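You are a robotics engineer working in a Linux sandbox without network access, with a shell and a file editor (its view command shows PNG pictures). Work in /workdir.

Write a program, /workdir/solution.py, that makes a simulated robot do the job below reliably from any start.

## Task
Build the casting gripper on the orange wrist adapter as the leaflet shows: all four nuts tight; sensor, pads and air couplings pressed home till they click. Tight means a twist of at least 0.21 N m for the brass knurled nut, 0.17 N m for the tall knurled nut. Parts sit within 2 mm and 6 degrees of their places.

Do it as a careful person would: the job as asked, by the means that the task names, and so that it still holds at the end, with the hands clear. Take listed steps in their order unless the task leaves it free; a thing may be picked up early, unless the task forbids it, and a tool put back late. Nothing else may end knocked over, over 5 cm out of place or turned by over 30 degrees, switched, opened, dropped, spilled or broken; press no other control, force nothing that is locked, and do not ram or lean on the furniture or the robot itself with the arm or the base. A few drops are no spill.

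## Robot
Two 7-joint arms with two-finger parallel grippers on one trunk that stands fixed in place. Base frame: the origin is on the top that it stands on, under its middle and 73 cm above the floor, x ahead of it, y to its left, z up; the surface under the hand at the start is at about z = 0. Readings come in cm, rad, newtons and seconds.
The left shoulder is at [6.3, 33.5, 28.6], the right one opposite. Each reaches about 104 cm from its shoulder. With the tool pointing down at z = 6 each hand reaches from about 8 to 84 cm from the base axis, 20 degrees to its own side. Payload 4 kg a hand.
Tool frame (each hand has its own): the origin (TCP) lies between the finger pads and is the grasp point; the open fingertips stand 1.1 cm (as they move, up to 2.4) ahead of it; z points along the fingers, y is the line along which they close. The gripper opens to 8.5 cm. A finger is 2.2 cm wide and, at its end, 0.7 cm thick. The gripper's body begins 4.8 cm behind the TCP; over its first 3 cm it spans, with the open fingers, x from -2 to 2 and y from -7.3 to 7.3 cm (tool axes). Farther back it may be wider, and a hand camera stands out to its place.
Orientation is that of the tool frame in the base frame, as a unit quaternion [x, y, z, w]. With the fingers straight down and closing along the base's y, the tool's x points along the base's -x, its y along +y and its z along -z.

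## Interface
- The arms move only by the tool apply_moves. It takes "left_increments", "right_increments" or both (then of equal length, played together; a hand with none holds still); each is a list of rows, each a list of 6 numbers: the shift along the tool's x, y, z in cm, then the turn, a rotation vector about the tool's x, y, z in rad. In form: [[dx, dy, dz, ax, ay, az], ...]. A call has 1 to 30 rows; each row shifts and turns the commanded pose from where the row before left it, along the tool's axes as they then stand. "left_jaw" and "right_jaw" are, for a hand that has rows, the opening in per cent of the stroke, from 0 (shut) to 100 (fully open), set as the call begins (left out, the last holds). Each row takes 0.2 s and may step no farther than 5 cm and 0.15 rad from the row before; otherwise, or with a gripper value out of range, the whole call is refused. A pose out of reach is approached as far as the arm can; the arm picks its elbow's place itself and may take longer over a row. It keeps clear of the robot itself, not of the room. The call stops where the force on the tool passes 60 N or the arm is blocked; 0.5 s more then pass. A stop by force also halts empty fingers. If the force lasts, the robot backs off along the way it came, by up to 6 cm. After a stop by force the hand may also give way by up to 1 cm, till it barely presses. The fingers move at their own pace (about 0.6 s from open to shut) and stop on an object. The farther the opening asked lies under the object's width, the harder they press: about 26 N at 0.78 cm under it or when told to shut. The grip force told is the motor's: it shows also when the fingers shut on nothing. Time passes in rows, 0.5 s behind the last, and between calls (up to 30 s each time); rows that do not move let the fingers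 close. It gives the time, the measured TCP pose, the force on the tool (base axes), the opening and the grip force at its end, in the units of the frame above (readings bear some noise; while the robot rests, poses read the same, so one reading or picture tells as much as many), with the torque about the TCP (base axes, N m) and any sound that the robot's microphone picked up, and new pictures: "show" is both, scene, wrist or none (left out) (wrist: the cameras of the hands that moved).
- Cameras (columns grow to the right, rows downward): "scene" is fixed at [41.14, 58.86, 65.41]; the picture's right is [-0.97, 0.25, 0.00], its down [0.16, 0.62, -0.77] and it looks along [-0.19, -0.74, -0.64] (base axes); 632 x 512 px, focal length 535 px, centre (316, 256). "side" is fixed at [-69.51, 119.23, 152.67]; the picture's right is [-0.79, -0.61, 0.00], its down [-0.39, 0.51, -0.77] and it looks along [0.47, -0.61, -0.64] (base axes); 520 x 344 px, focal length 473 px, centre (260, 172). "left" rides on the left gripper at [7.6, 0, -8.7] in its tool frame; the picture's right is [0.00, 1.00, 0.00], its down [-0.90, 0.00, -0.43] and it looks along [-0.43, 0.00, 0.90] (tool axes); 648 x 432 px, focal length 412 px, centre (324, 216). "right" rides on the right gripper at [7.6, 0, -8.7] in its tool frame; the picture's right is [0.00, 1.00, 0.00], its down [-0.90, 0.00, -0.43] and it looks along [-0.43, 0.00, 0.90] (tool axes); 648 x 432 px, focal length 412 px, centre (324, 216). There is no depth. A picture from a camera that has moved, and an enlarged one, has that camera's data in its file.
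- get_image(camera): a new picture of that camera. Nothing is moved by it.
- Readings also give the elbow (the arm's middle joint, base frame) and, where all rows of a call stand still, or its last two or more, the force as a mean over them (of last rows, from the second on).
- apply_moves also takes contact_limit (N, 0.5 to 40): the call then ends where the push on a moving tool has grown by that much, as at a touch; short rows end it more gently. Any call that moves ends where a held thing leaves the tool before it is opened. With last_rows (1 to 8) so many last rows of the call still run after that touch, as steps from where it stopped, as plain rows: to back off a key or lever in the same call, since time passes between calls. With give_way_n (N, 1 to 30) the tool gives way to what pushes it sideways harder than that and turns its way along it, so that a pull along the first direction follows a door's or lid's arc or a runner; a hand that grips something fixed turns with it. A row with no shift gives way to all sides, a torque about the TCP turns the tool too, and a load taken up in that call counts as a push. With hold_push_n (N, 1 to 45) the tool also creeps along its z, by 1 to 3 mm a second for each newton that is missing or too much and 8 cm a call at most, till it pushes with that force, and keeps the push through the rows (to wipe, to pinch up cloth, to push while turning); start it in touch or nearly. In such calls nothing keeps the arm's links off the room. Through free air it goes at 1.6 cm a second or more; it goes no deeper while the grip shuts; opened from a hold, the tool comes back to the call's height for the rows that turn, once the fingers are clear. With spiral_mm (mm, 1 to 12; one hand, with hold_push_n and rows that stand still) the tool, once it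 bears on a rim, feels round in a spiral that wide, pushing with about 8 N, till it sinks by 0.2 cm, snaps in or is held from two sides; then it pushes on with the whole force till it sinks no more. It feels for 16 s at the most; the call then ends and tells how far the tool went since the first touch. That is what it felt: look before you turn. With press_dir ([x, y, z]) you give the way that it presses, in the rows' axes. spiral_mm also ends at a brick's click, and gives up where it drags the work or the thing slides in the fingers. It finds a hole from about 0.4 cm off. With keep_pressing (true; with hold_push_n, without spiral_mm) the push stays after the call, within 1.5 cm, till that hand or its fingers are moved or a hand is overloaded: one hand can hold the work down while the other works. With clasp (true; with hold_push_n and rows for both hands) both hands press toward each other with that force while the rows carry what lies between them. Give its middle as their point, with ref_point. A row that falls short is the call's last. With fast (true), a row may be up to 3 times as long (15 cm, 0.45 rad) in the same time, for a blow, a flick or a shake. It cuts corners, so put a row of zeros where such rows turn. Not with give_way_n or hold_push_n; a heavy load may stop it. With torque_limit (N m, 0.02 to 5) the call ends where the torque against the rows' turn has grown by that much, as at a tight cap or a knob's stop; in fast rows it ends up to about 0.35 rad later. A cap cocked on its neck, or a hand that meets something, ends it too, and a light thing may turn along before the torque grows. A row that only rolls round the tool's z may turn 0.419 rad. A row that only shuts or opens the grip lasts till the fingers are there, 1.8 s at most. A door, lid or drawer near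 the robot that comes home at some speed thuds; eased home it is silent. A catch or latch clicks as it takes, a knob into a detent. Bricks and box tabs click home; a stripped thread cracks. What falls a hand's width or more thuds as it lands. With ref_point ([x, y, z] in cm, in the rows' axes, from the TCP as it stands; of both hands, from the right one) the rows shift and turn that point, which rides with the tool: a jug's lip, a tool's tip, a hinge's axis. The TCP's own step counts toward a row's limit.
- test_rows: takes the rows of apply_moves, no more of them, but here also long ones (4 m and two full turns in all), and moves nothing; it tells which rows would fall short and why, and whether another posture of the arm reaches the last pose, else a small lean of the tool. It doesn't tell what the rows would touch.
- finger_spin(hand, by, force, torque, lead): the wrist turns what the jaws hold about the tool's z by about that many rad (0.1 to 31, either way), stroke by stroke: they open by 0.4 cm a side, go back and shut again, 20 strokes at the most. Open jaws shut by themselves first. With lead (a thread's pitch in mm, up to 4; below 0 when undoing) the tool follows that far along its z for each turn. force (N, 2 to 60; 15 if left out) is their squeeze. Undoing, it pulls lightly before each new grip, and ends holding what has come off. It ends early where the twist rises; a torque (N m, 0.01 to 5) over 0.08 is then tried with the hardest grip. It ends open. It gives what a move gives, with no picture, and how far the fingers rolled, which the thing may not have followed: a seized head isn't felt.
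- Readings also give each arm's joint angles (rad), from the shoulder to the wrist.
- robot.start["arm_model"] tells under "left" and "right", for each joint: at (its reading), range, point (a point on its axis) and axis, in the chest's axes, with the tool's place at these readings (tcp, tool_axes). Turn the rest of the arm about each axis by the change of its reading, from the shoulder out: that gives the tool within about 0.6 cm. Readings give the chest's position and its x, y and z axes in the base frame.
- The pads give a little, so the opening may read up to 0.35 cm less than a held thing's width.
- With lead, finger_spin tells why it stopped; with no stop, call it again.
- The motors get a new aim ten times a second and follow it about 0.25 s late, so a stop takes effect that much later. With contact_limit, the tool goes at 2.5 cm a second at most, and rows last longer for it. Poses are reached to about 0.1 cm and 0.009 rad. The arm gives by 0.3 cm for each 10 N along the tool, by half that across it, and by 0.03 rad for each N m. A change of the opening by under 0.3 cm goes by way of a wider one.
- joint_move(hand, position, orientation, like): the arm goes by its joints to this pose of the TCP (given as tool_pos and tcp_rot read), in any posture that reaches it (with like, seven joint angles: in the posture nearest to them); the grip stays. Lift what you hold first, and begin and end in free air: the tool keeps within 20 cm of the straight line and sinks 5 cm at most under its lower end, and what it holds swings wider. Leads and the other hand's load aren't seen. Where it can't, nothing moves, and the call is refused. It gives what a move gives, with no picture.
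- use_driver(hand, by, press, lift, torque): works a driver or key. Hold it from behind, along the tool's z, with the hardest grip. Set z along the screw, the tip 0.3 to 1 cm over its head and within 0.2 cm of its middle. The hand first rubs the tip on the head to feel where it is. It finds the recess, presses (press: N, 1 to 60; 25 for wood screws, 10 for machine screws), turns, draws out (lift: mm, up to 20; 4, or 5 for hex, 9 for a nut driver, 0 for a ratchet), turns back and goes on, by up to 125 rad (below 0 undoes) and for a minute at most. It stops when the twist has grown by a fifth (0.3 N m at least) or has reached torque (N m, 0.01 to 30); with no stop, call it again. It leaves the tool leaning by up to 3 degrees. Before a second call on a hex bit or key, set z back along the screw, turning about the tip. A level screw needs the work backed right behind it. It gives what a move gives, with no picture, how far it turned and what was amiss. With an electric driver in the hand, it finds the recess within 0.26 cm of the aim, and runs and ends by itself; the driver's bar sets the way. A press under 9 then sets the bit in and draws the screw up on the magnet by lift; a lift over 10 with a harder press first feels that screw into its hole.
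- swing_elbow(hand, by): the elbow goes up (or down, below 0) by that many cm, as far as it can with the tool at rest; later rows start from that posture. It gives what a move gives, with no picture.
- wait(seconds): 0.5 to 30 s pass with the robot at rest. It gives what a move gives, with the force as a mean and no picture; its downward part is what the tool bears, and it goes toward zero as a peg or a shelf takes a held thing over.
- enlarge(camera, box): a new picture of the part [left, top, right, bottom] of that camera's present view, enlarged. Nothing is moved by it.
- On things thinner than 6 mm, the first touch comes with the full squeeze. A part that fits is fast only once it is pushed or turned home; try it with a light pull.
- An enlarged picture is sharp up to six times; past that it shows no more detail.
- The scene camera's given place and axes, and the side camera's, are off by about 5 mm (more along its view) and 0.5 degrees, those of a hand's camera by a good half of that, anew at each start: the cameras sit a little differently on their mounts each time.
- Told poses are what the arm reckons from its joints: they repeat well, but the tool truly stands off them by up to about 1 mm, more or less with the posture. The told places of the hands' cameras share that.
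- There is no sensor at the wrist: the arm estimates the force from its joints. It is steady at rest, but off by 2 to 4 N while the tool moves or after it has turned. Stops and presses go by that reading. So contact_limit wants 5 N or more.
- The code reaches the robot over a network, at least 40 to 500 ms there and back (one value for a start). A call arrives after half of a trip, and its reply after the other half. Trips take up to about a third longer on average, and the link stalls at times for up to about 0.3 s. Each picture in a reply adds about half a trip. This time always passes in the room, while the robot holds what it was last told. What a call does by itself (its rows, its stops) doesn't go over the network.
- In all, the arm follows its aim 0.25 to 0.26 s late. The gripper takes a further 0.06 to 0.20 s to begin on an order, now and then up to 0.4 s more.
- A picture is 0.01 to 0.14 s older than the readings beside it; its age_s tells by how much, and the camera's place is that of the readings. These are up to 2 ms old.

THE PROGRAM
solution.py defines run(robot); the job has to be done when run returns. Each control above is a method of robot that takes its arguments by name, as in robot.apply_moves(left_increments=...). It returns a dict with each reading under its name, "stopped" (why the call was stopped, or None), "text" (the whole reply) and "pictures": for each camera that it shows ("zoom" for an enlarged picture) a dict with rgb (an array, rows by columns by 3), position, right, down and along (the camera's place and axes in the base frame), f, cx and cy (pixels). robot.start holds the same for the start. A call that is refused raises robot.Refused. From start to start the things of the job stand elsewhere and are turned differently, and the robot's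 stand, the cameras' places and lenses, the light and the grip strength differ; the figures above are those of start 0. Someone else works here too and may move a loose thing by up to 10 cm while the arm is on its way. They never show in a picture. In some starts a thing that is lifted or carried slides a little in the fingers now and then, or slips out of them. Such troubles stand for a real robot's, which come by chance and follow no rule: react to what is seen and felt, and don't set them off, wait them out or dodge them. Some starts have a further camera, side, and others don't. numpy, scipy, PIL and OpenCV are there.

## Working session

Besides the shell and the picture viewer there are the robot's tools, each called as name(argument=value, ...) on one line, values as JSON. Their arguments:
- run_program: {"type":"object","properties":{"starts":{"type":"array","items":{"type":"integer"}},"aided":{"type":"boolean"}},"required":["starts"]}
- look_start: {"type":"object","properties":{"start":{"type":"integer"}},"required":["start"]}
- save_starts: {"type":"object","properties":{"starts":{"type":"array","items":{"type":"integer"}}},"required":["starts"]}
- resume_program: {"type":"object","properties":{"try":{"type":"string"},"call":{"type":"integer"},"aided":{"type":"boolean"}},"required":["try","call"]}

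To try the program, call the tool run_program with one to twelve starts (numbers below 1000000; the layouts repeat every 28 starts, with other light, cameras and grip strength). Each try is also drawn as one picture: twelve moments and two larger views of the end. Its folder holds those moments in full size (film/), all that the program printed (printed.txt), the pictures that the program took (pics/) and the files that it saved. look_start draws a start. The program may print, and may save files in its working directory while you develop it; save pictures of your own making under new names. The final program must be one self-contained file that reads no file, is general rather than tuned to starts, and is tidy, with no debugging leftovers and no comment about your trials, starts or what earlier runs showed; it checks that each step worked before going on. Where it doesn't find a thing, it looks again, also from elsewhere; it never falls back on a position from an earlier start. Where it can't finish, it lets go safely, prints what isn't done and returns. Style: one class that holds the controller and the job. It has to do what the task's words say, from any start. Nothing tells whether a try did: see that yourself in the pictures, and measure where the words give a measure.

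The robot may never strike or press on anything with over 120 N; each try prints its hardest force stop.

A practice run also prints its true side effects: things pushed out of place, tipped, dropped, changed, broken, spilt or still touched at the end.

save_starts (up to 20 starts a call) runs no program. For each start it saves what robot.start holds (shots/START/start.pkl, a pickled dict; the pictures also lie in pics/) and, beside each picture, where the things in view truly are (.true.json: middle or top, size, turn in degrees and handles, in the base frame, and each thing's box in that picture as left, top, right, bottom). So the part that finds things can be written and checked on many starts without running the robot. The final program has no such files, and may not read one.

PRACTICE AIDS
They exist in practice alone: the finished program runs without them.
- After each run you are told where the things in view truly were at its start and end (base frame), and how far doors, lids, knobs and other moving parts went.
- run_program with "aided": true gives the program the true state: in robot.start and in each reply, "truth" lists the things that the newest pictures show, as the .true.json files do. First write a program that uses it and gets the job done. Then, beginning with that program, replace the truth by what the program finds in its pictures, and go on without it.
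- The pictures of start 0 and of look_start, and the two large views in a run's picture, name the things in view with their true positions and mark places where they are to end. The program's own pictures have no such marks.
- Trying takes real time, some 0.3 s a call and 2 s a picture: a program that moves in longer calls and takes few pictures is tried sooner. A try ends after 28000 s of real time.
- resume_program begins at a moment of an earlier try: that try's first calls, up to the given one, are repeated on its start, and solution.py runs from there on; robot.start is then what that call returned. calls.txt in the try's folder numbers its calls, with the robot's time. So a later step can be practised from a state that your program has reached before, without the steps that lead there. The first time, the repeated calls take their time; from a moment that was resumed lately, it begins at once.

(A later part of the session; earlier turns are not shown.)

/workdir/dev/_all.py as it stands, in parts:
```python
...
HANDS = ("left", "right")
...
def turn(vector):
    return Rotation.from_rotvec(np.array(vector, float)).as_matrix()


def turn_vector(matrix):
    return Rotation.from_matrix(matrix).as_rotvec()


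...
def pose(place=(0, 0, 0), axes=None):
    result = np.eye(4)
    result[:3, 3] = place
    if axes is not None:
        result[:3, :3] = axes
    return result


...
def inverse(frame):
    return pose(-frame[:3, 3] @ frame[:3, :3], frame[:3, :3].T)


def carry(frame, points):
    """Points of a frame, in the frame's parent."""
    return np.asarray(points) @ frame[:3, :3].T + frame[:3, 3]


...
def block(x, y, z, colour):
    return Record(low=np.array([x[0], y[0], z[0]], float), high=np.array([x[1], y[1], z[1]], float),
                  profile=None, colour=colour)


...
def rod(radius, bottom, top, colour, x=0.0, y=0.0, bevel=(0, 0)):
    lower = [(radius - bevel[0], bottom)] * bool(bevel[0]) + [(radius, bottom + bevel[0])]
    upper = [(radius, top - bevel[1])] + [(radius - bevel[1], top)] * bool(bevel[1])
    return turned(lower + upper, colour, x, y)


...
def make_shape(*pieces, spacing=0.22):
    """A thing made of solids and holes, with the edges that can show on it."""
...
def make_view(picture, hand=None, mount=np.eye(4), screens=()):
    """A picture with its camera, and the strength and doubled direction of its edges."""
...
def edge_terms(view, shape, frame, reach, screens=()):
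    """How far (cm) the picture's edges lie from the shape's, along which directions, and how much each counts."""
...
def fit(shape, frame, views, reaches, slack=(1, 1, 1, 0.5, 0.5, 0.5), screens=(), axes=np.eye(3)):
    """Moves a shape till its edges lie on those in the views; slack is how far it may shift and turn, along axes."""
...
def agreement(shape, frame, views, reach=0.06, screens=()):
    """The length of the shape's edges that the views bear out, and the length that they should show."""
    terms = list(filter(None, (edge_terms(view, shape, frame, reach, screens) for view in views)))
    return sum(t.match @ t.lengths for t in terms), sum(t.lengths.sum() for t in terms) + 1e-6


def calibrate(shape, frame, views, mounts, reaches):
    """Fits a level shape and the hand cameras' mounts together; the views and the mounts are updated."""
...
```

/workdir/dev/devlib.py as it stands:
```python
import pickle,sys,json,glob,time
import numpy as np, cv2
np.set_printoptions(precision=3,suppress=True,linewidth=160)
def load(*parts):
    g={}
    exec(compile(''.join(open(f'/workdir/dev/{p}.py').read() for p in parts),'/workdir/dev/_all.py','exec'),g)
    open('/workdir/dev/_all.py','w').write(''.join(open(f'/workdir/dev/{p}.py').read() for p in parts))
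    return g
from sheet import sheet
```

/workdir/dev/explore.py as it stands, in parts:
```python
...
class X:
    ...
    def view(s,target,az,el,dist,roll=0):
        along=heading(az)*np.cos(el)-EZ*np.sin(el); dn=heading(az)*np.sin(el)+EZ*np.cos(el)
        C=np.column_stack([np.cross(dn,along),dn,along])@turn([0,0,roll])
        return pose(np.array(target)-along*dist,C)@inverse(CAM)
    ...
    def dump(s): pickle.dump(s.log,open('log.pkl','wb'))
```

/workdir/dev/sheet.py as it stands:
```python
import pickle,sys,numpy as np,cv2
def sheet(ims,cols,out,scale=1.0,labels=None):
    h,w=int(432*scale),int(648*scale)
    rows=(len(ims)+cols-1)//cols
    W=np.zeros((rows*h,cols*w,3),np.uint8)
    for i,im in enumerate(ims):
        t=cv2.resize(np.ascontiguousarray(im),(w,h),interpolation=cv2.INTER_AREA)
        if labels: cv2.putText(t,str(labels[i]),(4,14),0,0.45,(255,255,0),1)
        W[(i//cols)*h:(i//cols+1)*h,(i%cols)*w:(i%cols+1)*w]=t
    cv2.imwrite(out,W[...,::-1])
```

```bash
cd /workdir; cat >> dev/devlib.py <<'E'
def overlay(g,view,items,scale=1,img=None):
    im=cv2.resize(view.rgb,None,fx=scale,fy=scale,interpolation=cv2.INTER_CUBIC) if img is None else img
    im=np.ascontiguousarray(im)
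    for shape,frame in items:
        d=g['drawn_edges'](view,shape,frame)
        for p in d.pixels: cv2.circle(im,tuple(((p+.5)*scale-.5).round().astype(int).tolist()),0 if scale<2 else 1,(0,255,0),-1)
    return im
def dimfit(g,build,dims,groups,reaches,free=None,slack=0.1):
    """groups: list of [frame, views, pose slack]; fits dims and poses"""
    from scipy.spatial import cKDTree
    names=[k for k in dims if free is None or k in free]; d0=dict(dims)
    for reach in reaches:
        S=build(**dims); Sp=[build(**{**dims,k:dims[k]+1e-4}) for k in names]
        n=len(names); N=np.zeros((n+6*len(groups),)*2); b=np.zeros(len(N))
        N[:n,:n]=np.eye(n)/slack**2; b[:n]=[(d0[k]-dims[k])/slack**2 for k in names]
        for gi,(F,views,sl) in enumerate(groups):
            o=n+6*gi; N[o:o+6,o:o+6]+=np.diag(1/np.square(sl))
            for v in views:
                t=g['edge_terms'](v,S,F,reach)
                if not t: continue
                J=np.zeros((len(t.miss),len(N))); eye=g['local'](F,v.camera[:3,3])
                for i,s in enumerate(Sp):
                    P=g['carry'](F,np.vstack([s.points,g['outline_edges'](s,eye)[0]]))
                    dd,ix=cKDTree(P).query(t.points); J[:,i]=np.where(dd<1e-3,np.sum((P[ix]-t.points)*t.across,axis=1)/1e-4,0)
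                J[:,o:o+6]=np.hstack([t.across,np.cross(t.points-F[:3,3],t.across)])
                N+=J.T@(J*t.weight[:,None]); b+=J.T@(t.miss*t.weight)
        x=np.linalg.solve(N,b)
        for i,k in enumerate(names): dims[k]+=x[i]
        for gi,gr in enumerate(groups): gr[0]=g['moved'](gr[0],x[n+6*gi:n+6*gi+6],gr[0][:3,3])
    return dims
E
cat > dev/m1.py <<'E'
import sys; sys.path.insert(0,'dev')
from devlib import *
g=load('p0_head','p1_shapes','p3_vision'); globals().update(g)
L=pickle.load(open('runs/007_start0/log.pkl','rb'))
def fingers(l):
    h=l['hand'];w=l['last'][h+'_grip_width']/2;T=pose(l['last'][h+'_tool_pos'],Rotation.from_quat(l['last'][h+'_tcp_rot']).as_matrix())
    return [(make_shape(block((-1.4,1.4),(w-0.2,w+2),(-5,1.4),'k'),block((-1.4,1.4),(-w-2,-w+.2),(-5,1.4),'k'),spacing=3),T)]
mounts={h:np.eye(4) for h in HANDS}
V=[make_view(l['pic'],l['hand'],screens=fingers(l)) for l in L if l['name']=='cal']
def adapter(top,bl,bw,bb,sy,sr,st,rr,rd,px,py,pr,ph,kx,ky,kt,kb,ox,oy,oz,cr,ct):
    return make_shape(block((-ox,ox),(-oy,oy),(0,oz),'orange'),rod(cr,oz,ct,'orange'),block((-bw,bw),(-bl,bl),(bb,top),'metal'),
      block((-kx,-bw),(-ky,ky),(kb,kt),'black'),rod(rr,top-rd,top+1,None),
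      *[p for s,c in((1,'blue'),(-1,'red')) for p in(rod(sr,top,st,'metal',0,s*sy,(0,0.05)),rod(pr,kt-.5,kt+0.004,c,-px,s*py),rod(ph,kt-1.1,kt+1,None,-px,s*py))])
A=dict(top=5,bl=14,bw=3,bb=3.8,sy=12,sr=0.3,st=7.1,rr=1.3,rd=0.6,px=5.65,py=3.25,pr=1.3,ph=0.65,kx=8.1,ky=5.5,kt=5.0,kb=3,ox=7.5,oy=8.5,oz=0.8,cr=5,ct=2.5)
def body(fl,fw,ft,hy,hr,bl,bw,bt,j0,j1,jw,jt,dy,dr,dt,sy,sr,st,yr,yh):
    return make_shape(block((-fw,fw),(-fl,fl),(0,ft),'blue'),block((-bw,bw),(-bl,bl),(ft,bt),'blue'),rod(yr,bt-.5,bt+.004,'yellow'),rod(yh,bt-1,bt+1,None),
      *[p for s in(1,-1) for p in(rod(hr,-1,2,None,0,s*hy),block((-jw,jw),sorted((s*j0,s*j1)),(bt,jt),'metal'),rod(dr,jt,dt,'metal',0,s*dy,(0,.05)),rod(sr,jt,st,'metal',0,s*sy,(0,.05)))])
B=dict(fl=13,fw=2.1,ft=0.6,hy=12,hr=0.35,bl=8,bw=2.2,bt=3.4,j0=1.9,j1=7.8,jw=1.5,jt=4.0,dy=4.6,dr=0.3,dt=4.7,sy=6.5,sr=.3,st=6.4,yr=1.1,yh=0.65)
FA=pose([35.83,-17.86,0]);FB=pose([23.35,-16.33,0],turn([0,0,np.radians(-2)]))
for it,r in enumerate(([.4,.3,.2],[.15,.15],[.1,.1],[.07,.07],[.05,.05],[.05,.05])):
    FA=calibrate(adapter(**A),FA,V,mounts,r)
    G=[[FA,V,[1,1,.1,.001,.001,.1]]];dimfit(g,adapter,A,G,r,slack=.2);FA=G[0][0]
    G=[[FB,V,[1,1,.01,.001,.001,.1]]];dimfit(g,body,B,G,r,slack=.2);FB=G[0][0]
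print({k:round(float(v),3) for k,v in A.items()});print({k:round(float(v),3) for k,v in B.items()})
print(FA[:3,3],turn_vector(FA[:3,:3]),FB[:3,3],turn_vector(FB[:3,:3]))
for h in HANDS: print(h,mounts[h][:3,3],turn_vector(mounts[h][:3,:3]))
SA=adapter(**A)
for v in V:
    F=fit(SA,FA,[v],[.1,.07,.05,.05],(1,1,1,1e-4,1e-4,1e-4)); print(v.hand,F[:3,3]-FA[:3,3],np.round(agreement(SA,F,[v],.05),1),round(v.faint,4))
pickle.dump((A,B,FA,FB,mounts),open('dev/m1.pkl','wb'))
ims=[overlay(g,V[i],[(SA,FA),(body(**B),FB)],2) for i in(2,6)]
cv2.imwrite('pics/a.png',np.vstack(ims)[...,::-1])
E
time python3 dev/m1.py
```

```text
{'top': 5.102, 'bl': 13.901, 'bw': 3.019, 'bb': 3.752, 'sy': 11.891, 'sr': 0.277, 'st': 7.191, 'rr': 1.388, 'rd': 0.668, 'px': 5.652, 'py': 3.224, 'pr': 1.329, 'ph': 0.755, 'kx': 8.042, 'ky': 5.508, 'kt': 5.107, 'kb': 3.2, 'ox': 7.53, 'oy': 8.53, 'oz': 0.584, 'cr': 4.896, 'ct': 2.537}
{'fl': 13.074, 'fw': 1.996, 'ft': 0.622, 'hy': 12.0, 'hr': 0.35, 'bl': 8.028, 'bw': 2.211, 'bt': 3.378, 'j0': 1.856, 'j1': 7.821, 'jw': 1.39, 'jt': 4.157, 'dy': 4.639, 'dr': 0.289, 'dt': 4.968, 'sy': 6.448, 'sr': 0.283, 'st': 6.44, 'yr': 1.161, 'yh': 0.614}
[ 35.856 -17.9     0.186] [-0.001  0.    -0.001] [ 23.466 -16.34    0.08 ] [-0.001  0.001 -0.036]
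left [ 0.114  0.001 -0.564] [-0.002 -0.002  0.004]
right [ 0.086 -0.043  0.006] [-0.007  0.001  0.003]
right [-0.005  0.023  0.011] [124.4 154.8] 0.0133
right [-0.006 -0.008  0.018] [108.4 163.2] 0.0147
right [ 0.026 -0.002  0.008] [148.  199.8] 0.0165
right [-0.027  0.005 -0.001] [125.2 205.8] 0.027
right [-0.006 -0.001 -0.006] [105.5 164. ] 0.0154
right [ 0.016 -0.01  -0.042] [152.3 197.2] 0.0166
right [-0.032 -0.015 -0.018] [ 97.2 163.5] 0.0167
left [-0.001 -0.198 -0.006] [117.5 159.7] 0.0134
left [ 0.012  0.031 -0.026] [ 71.8 166.9] 0.0153
left [-0.026 -0.07  -0.063] [140.6 201. ] 0.0158
left [-0.003 -0.054 -0.029] [ 25.6 163.9] 0.015
left [-0.074 -0.013 -0.038] [ 37.4 163.8] 0.0165
real	0m19.179s
user	0m17.093s
sys	0m0.235s
```

View /workdir/pics/a.png

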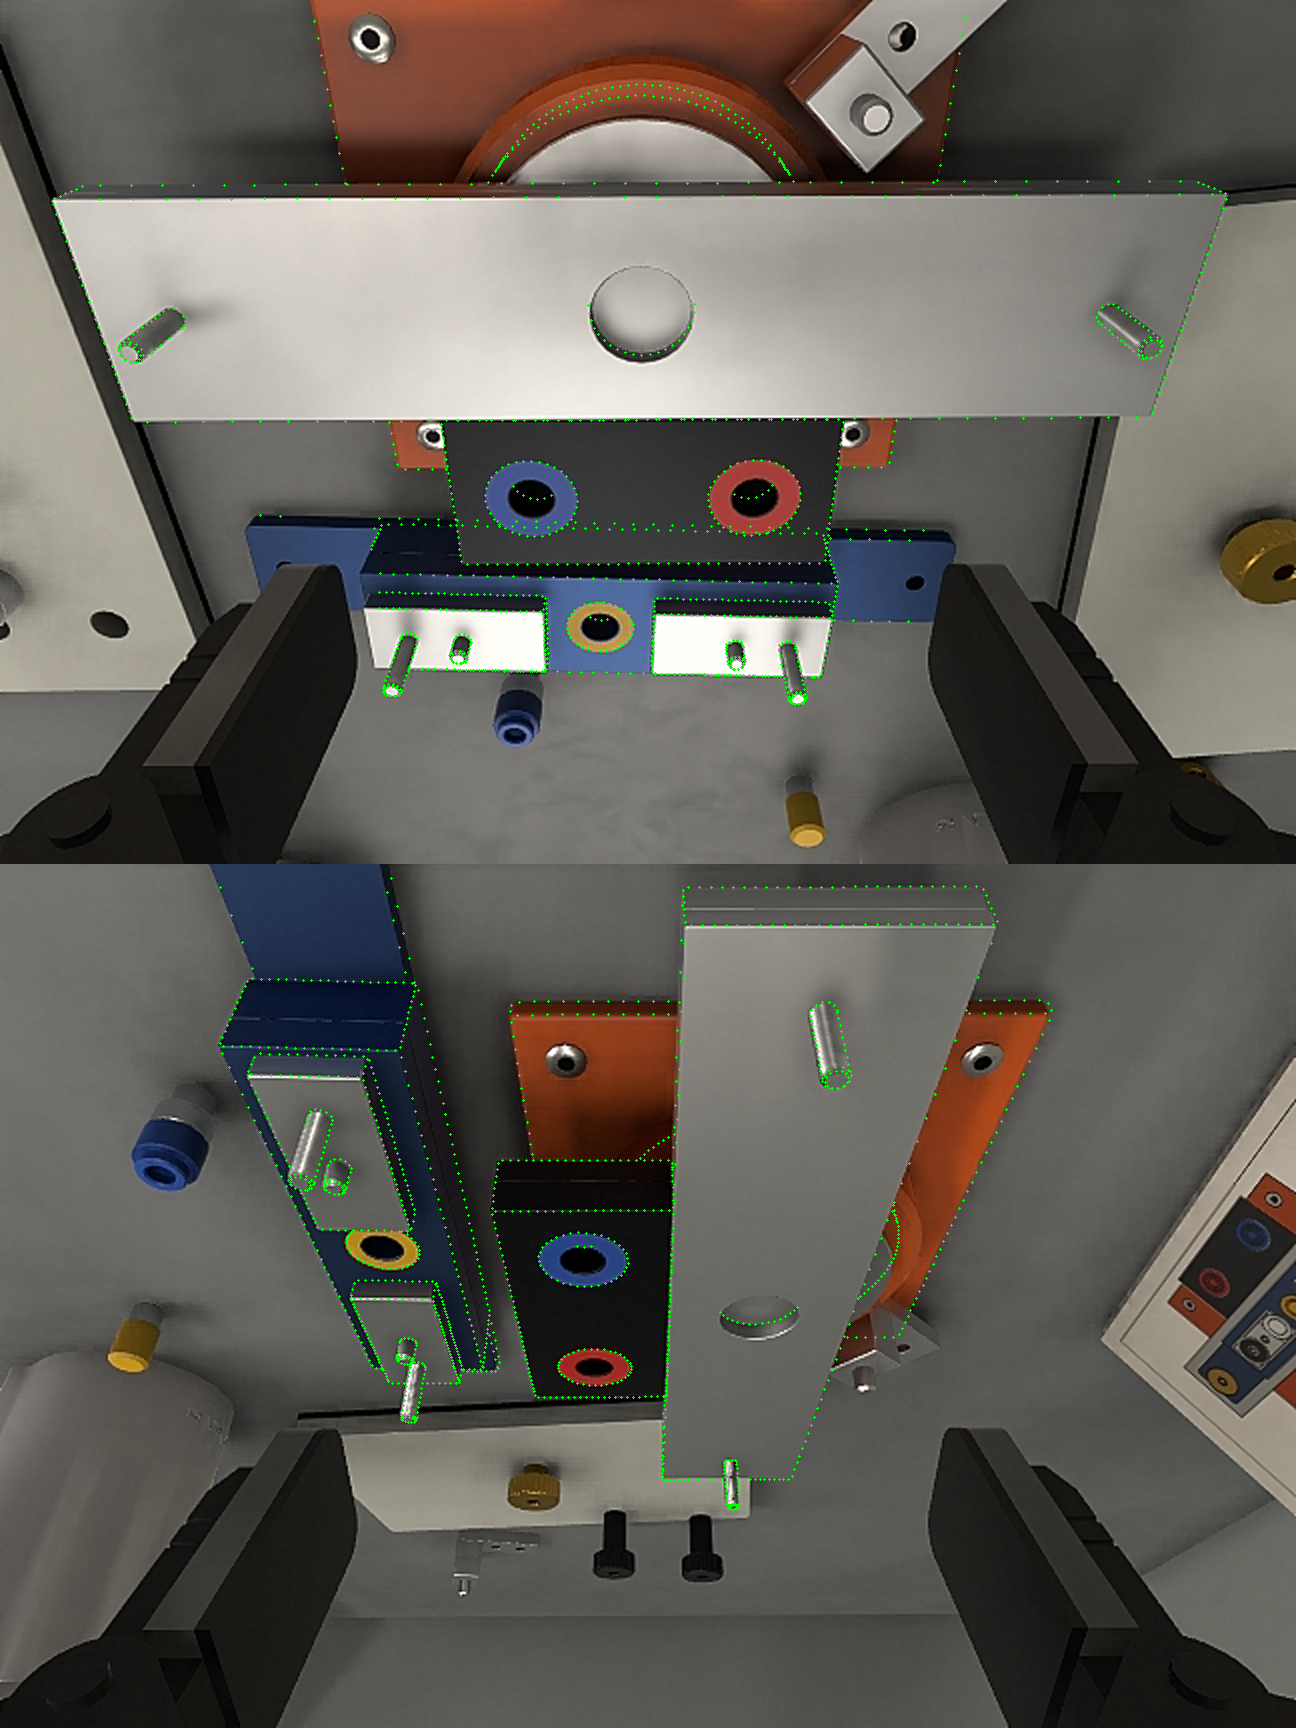

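```bash
cd /workdir
python3 - <<'E'
s=open('dev/m1.py').read()
s=s.replace("rod(rr,top-rd,top+1,None)","rod(rr,top-rd,top+.005,None)").replace("rod(ph,kt-1.1,kt+1,None","rod(ph,kt-1.1,kt+.008,None").replace("rod(yh,bt-1,bt+1,None)","rod(yh,bt-1,bt+.008,None)").replace("rod(hr,-1,2,None","rod(hr,-.005,ft+.005,None")
s=s.replace("cr,ct):","cr,ct,mr,mt):").replace("rod(cr,oz,ct,'orange'),","rod(cr,oz,ct,'orange',bevel=(0,.25)),rod(mr,ct,mt,'metal'),").replace("cr=5,ct=2.5","cr=5.7,ct=2.6,mr=4.5,mt=3.8")
s=s.replace("for it,r in enumerate(([.4,.3,.2],[.15,.15],[.1,.1],[.07,.07],[.05,.05],[.05,.05])):","for it,r in enumerate(([.6,.5,.4,.3,.2],[.3,.2,.15,.15],[.2,.1,.1],[.1,.07,.07],[.05,.05],[.05,.05])):")
s=s.replace("G=[[FA,V,[1,1,.1,.001,.001,.1]]];dimfit(g,adapter,A,G,r,slack=.2)","G=[[FA,V,[1,1,1e-4,.001,.001,.1]]];dimfit(g,adapter,A,G,r[-2:],slack=.2,free=[k for k in A if k not in('bl','sy')])")
s=s.replace("dimfit(g,body,B,G,r,slack=.2)","dimfit(g,body,B,G,r[-2:],slack=.2)")
s=s.replace("for i in(2,6)]","for i in(3,8)]").replace("[(SA,FA),(body(**B),FB)],2)","[(SA,FA),(body(**B),FB)],1.5)")
open('dev/m1.py','w').write(s)
E
time python3 dev/m1.py
```

```text
{'top': 5.024, 'bl': 14.0, 'bw': 3.033, 'bb': 3.688, 'sy': 12.0, 'sr': 0.281, 'st': 7.137, 'rr': 1.32, 'rd': 0.568, 'px': 5.652, 'py': 3.223, 'pr': 1.329, 'ph': 0.637, 'kx': 8.053, 'ky': 5.498, 'kt': 5.036, 'kb': 3.102, 'ox': 7.494, 'oy': 8.501, 'oz': 0.66, 'cr': 5.643, 'ct': 2.955, 'mr': 4.531, 'mt': 3.629}
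{'fl': 13.095, 'fw': 1.992, 'ft': 0.66, 'hy': 11.901, 'hr': 0.329, 'bl': 8.025, 'bw': 2.203, 'bt': 3.435, 'j0': 1.857, 'j1': 7.82, 'jw': 1.384, 'jt': 4.211, 'dy': 4.638, 'dr': 0.293, 'dt': 4.948, 'sy': 6.453, 'sr': 0.279, 'st': 6.489, 'yr': 1.162, 'yh': 0.62}
[ 35.836 -17.93    0.272] [-0.002  0.004 -0.006] [ 23.451 -16.302   0.066] [-0.002  0.002 -0.041]
left [-0.065  0.044 -0.849] [-0.003  0.008  0.01 ]
right [ 0.14  -0.025 -0.04 ] [-0.007 -0.001  0.007]
right [0.001 0.052 0.011] [132.3 187.9] 0.0133
right [ 0.    -0.004  0.02 ] [131.8 194.8] 0.0147
right [-0.004  0.003 -0.051] [166.  242.6] 0.0165
right [-0.042  0.011 -0.019] [132.9 249.8] 0.027
right [0.007 0.026 0.025] [126.5 194.9] 0.0154
right [ 0.019 -0.02  -0.061] [161.7 231.3] 0.0166
right [-0.023 -0.01  -0.013] [ 89.7 189.7] 0.0167
left [-0.044 -0.121  0.143] [127.5 194.9] 0.0134
left [-0.009 -0.181  0.038] [ 83.2 197.4] 0.0153
left [ 0.03  -0.113  0.107] [154.7 242.8] 0.0158
left [-0.128  0.026  0.213] [105.5 194.6] 0.015
left [-0.081  0.034  0.026] [ 66.4 189.3] 0.0165
real	0m19.488s
user	0m18.359s
sys	0m0.657s
```

```bash
cd /workdir; cat > dev/m2.py <<'E'
exec(open('dev/m1.py').read().split("for it,r in")[0])
A,B,FA,FB,mounts=pickle.load(open('dev/m1.pkl','rb'))
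A.update(bl=13.9,sy=11.9,bw=3.0,top=5.1,kt=5.1,st=7.2)
FA=pose([35.85,-17.9,0.15])
for v in V: v.camera=v.told@mounts[v.hand]
G=[[FA.copy(),[v],[1,1,1,.05,.05,.05]] for v in V]
for gr in G: gr[0]=fit(adapter(**A),gr[0],gr[1],[.5,.4,.3,.2,.2,.15,.1,.1,.07],gr[2])
dimfit(g,adapter,A,G,[.1,.1,.07,.07,.05,.05],slack=.2,free=[k for k in A if k not in('bl','top')])
print({k:round(float(v),3) for k,v in A.items()})
SA=adapter(**A)
out=[]
for (F,(v,),_),l in zip(G,[l for l in L if l['name']=='cal']):
    t=edge_terms(v,SA,F,.06); px=t.miss*v.f/t.depth; r=(t.pixels-v.centre)/v.f; rn=np.sum(r*t.normals,1)
    w=t.weight; J=np.column_stack([t.across,np.cross(t.points-F[:3,3],t.across),rn*t.depth,rn*(r**2).sum(1)*t.depth])
    x=np.linalg.solve(J.T@(J*w[:,None]),J.T@(t.miss*w))
    print(v.hand,np.round(agreement(SA,F,[v],.05),1),'rms px',np.sqrt(np.average(px**2,weights=w)).round(2),'df,k1',x[6:].round(4))
    out.append((v.hand,v.told,inverse(F)@v.camera,l['last']))
pickle.dump((A,out),open('dev/m2.pkl','wb'))
from scipy.optimize import least_squares
CAM=pose([7.65,0,-8.62],np.array([[0,1,0],[-0.9027,0,-0.4303],[-0.4303,0,0.9027]]).T)
P=lambda x:pose(x[:3],turn(x[3:6]))
for src in('cam','tool'):
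  for h in HANDS:
    D=[(told if src=='cam' else pose(la[h+'_tool_pos'],Rotation.from_quat(la[h+'_tcp_rot']).as_matrix())@CAM,c) for hh,told,c,la in out if hh==h]
    def res(x):
        r=[]
        for told,c in D:
            E=(told@P(x[6:]))@inverse(c); e=inverse(P(x[:6]))@E
            r+=[*carry(e,[0,0,5])-[0,0,5],*turn_vector(e[:3,:3])*8]
        return np.array(r)
    s=least_squares(res,np.r_[35.8,-17.9,0,np.zeros(9)]); print(src,h,'world',s.x[:6].round(4),'mount',s.x[6:].round(4)); print(s.fun.reshape(-1,6)*[1,1,1,125,125,125])
E
time python3 dev/m2.py
```

```text
{'top': 5.1, 'bl': 13.9, 'bw': 3.024, 'bb': 3.743, 'sy': 11.911, 'sr': 0.279, 'st': 7.193, 'rr': 1.322, 'rd': 0.598, 'px': 5.645, 'py': 3.224, 'pr': 1.331, 'ph': 0.639, 'kx': 8.039, 'ky': 5.51, 'kt': 5.11, 'kb': 3.231, 'ox': 7.502, 'oy': 8.507, 'oz': 0.669, 'cr': 5.62, 'ct': 3.073, 'mr': 4.52, 'mt': 3.692}
right [138.  187.8] rms px 0.24 df,k1 [ 0.004 -0.001]
right [132.4 194.3] rms px 0.28 df,k1 [-0.002  0.002]
right [183.5 242.4] rms px 0.23 df,k1 [0.006 0.002]
right [149.6 248.2] rms px 0.32 df,k1 [0.011 0.004]
right [135.6 194.5] rms px 0.27 df,k1 [-0.007 -0.002]
right [174.4 230.8] rms px 0.25 df,k1 [ 0.012 -0.002]
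right [115.5 188.6] rms px 0.3 df,k1 [ 0.001 -0.006]
left [140.8 192.9] rms px 0.26 df,k1 [-0.002  0.006]
left [126.8 196.3] rms px 0.28 df,k1 [-0.005  0.003]
left [181.7 243.7] rms px 0.24 df,k1 [0.005 0.001]
left [135.2 195.2] rms px 0.28 df,k1 [-0.007 -0.   ]
left [110.1 189.8] rms px 0.33 df,k1 [-0.001 -0.007]
cam left world [ 35.741 -18.071   0.018  -0.001   0.003   0.   ] mount [ 0.141  0.047 -0.446 -0.002  0.002  0.003]
[[-0.005 -0.006  0.001  1.203 -1.328 -0.151]
 [ 0.013  0.003  0.011 -0.381  1.259 -0.31 ]
 [-0.014 -0.003 -0.004 -1.029 -0.05   0.865]
 [ 0.009  0.001  0.003 -0.342 -0.911  0.072]
 [-0.003  0.005 -0.011  0.549  1.03  -0.476]]
cam right world [ 35.838 -17.895   0.164  -0.      0.002  -0.001] mount [ 0.08  -0.089  0.014 -0.008  0.001  0.003]
[[ 0.003  0.014  0.012  1.397  0.419  0.305]
 [ 0.004 -0.022  0.029 -0.498  0.621 -0.707]
 [ 0.034 -0.006  0.007 -0.112 -0.999  0.203]
 [-0.054  0.011 -0.016 -1.846 -0.415  1.552]
 [ 0.005  0.012  0.018  0.788  0.118 -0.122]
 [ 0.029 -0.015 -0.036 -1.212 -1.786 -0.221]
 [-0.021  0.005 -0.013  1.483  2.041 -1.009]]
tool left world [ 35.855 -17.964   0.183   0.      0.003   0.002] mount [ 0.155  0.125 -0.598 -0.001  0.001  0.001]
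[[-0.018  0.017 -0.019 -0.418 -1.007  0.805]
 [ 0.022 -0.028 -0.031  0.198 -0.118  0.22 ]
 [-0.005 -0.004  0.013 -0.269 -1.121  0.66 ]
 [-0.001  0.033  0.005  1.32  -0.171  0.701]
 [ 0.002 -0.019  0.033 -0.832  2.417 -2.387]]
tool right world [ 35.882 -17.973   0.106   0.      0.001   0.   ] mount [ 0.067 -0.021 -0.047 -0.007  0.002  0.002]
[[ 0.003  0.023  0.04   0.531 -0.28  -1.347]
 [-0.04  -0.021 -0.    -1.914  1.887  0.746]
 [ 0.064  0.007  0.012 -0.595 -2.804  0.712]
 [-0.044  0.046 -0.026  0.275  0.936  2.088]
 [ 0.026  0.018  0.013  1.549 -0.941  2.413]
 [ 0.041 -0.04  -0.029 -0.426 -2.298 -1.855]
 [-0.051 -0.033 -0.009  0.579  3.501 -2.758]]
real	0m8.080s
user	0m9.754s
sys	0m0.428s
```

```bash
cd /workdir; ls; ls dev runs; wc -l dev/*.py
```

```text
dev
pics
runs
shots
solution.py
start0
tools_truth.py
dev:
_all.py
base.py
devlib.py
explore.py
kin.py
m1.pkl
m1.py
m2.pkl
m2.py
p0_head.py
p1_shapes.py
p3_vision.py
sheet.py

runs:
003_start0
004_start0
005_start0
006_start0
006_start1
006_start10
006_start11
006_start2
006_start3
006_start4
006_start5
006_start6
006_start7
006_start8
006_start9
007_start0
  425 dev/_all.py
   48 dev/base.py
   39 dev/devlib.py
   52 dev/explore.py
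   18 dev/kin.py
   32 dev/m1.py
   31 dev/m2.py
  149 dev/p0_head.py
  133 dev/p1_shapes.py
  143 dev/p3_vision.py
   10 dev/sheet.py
 1080 total
```

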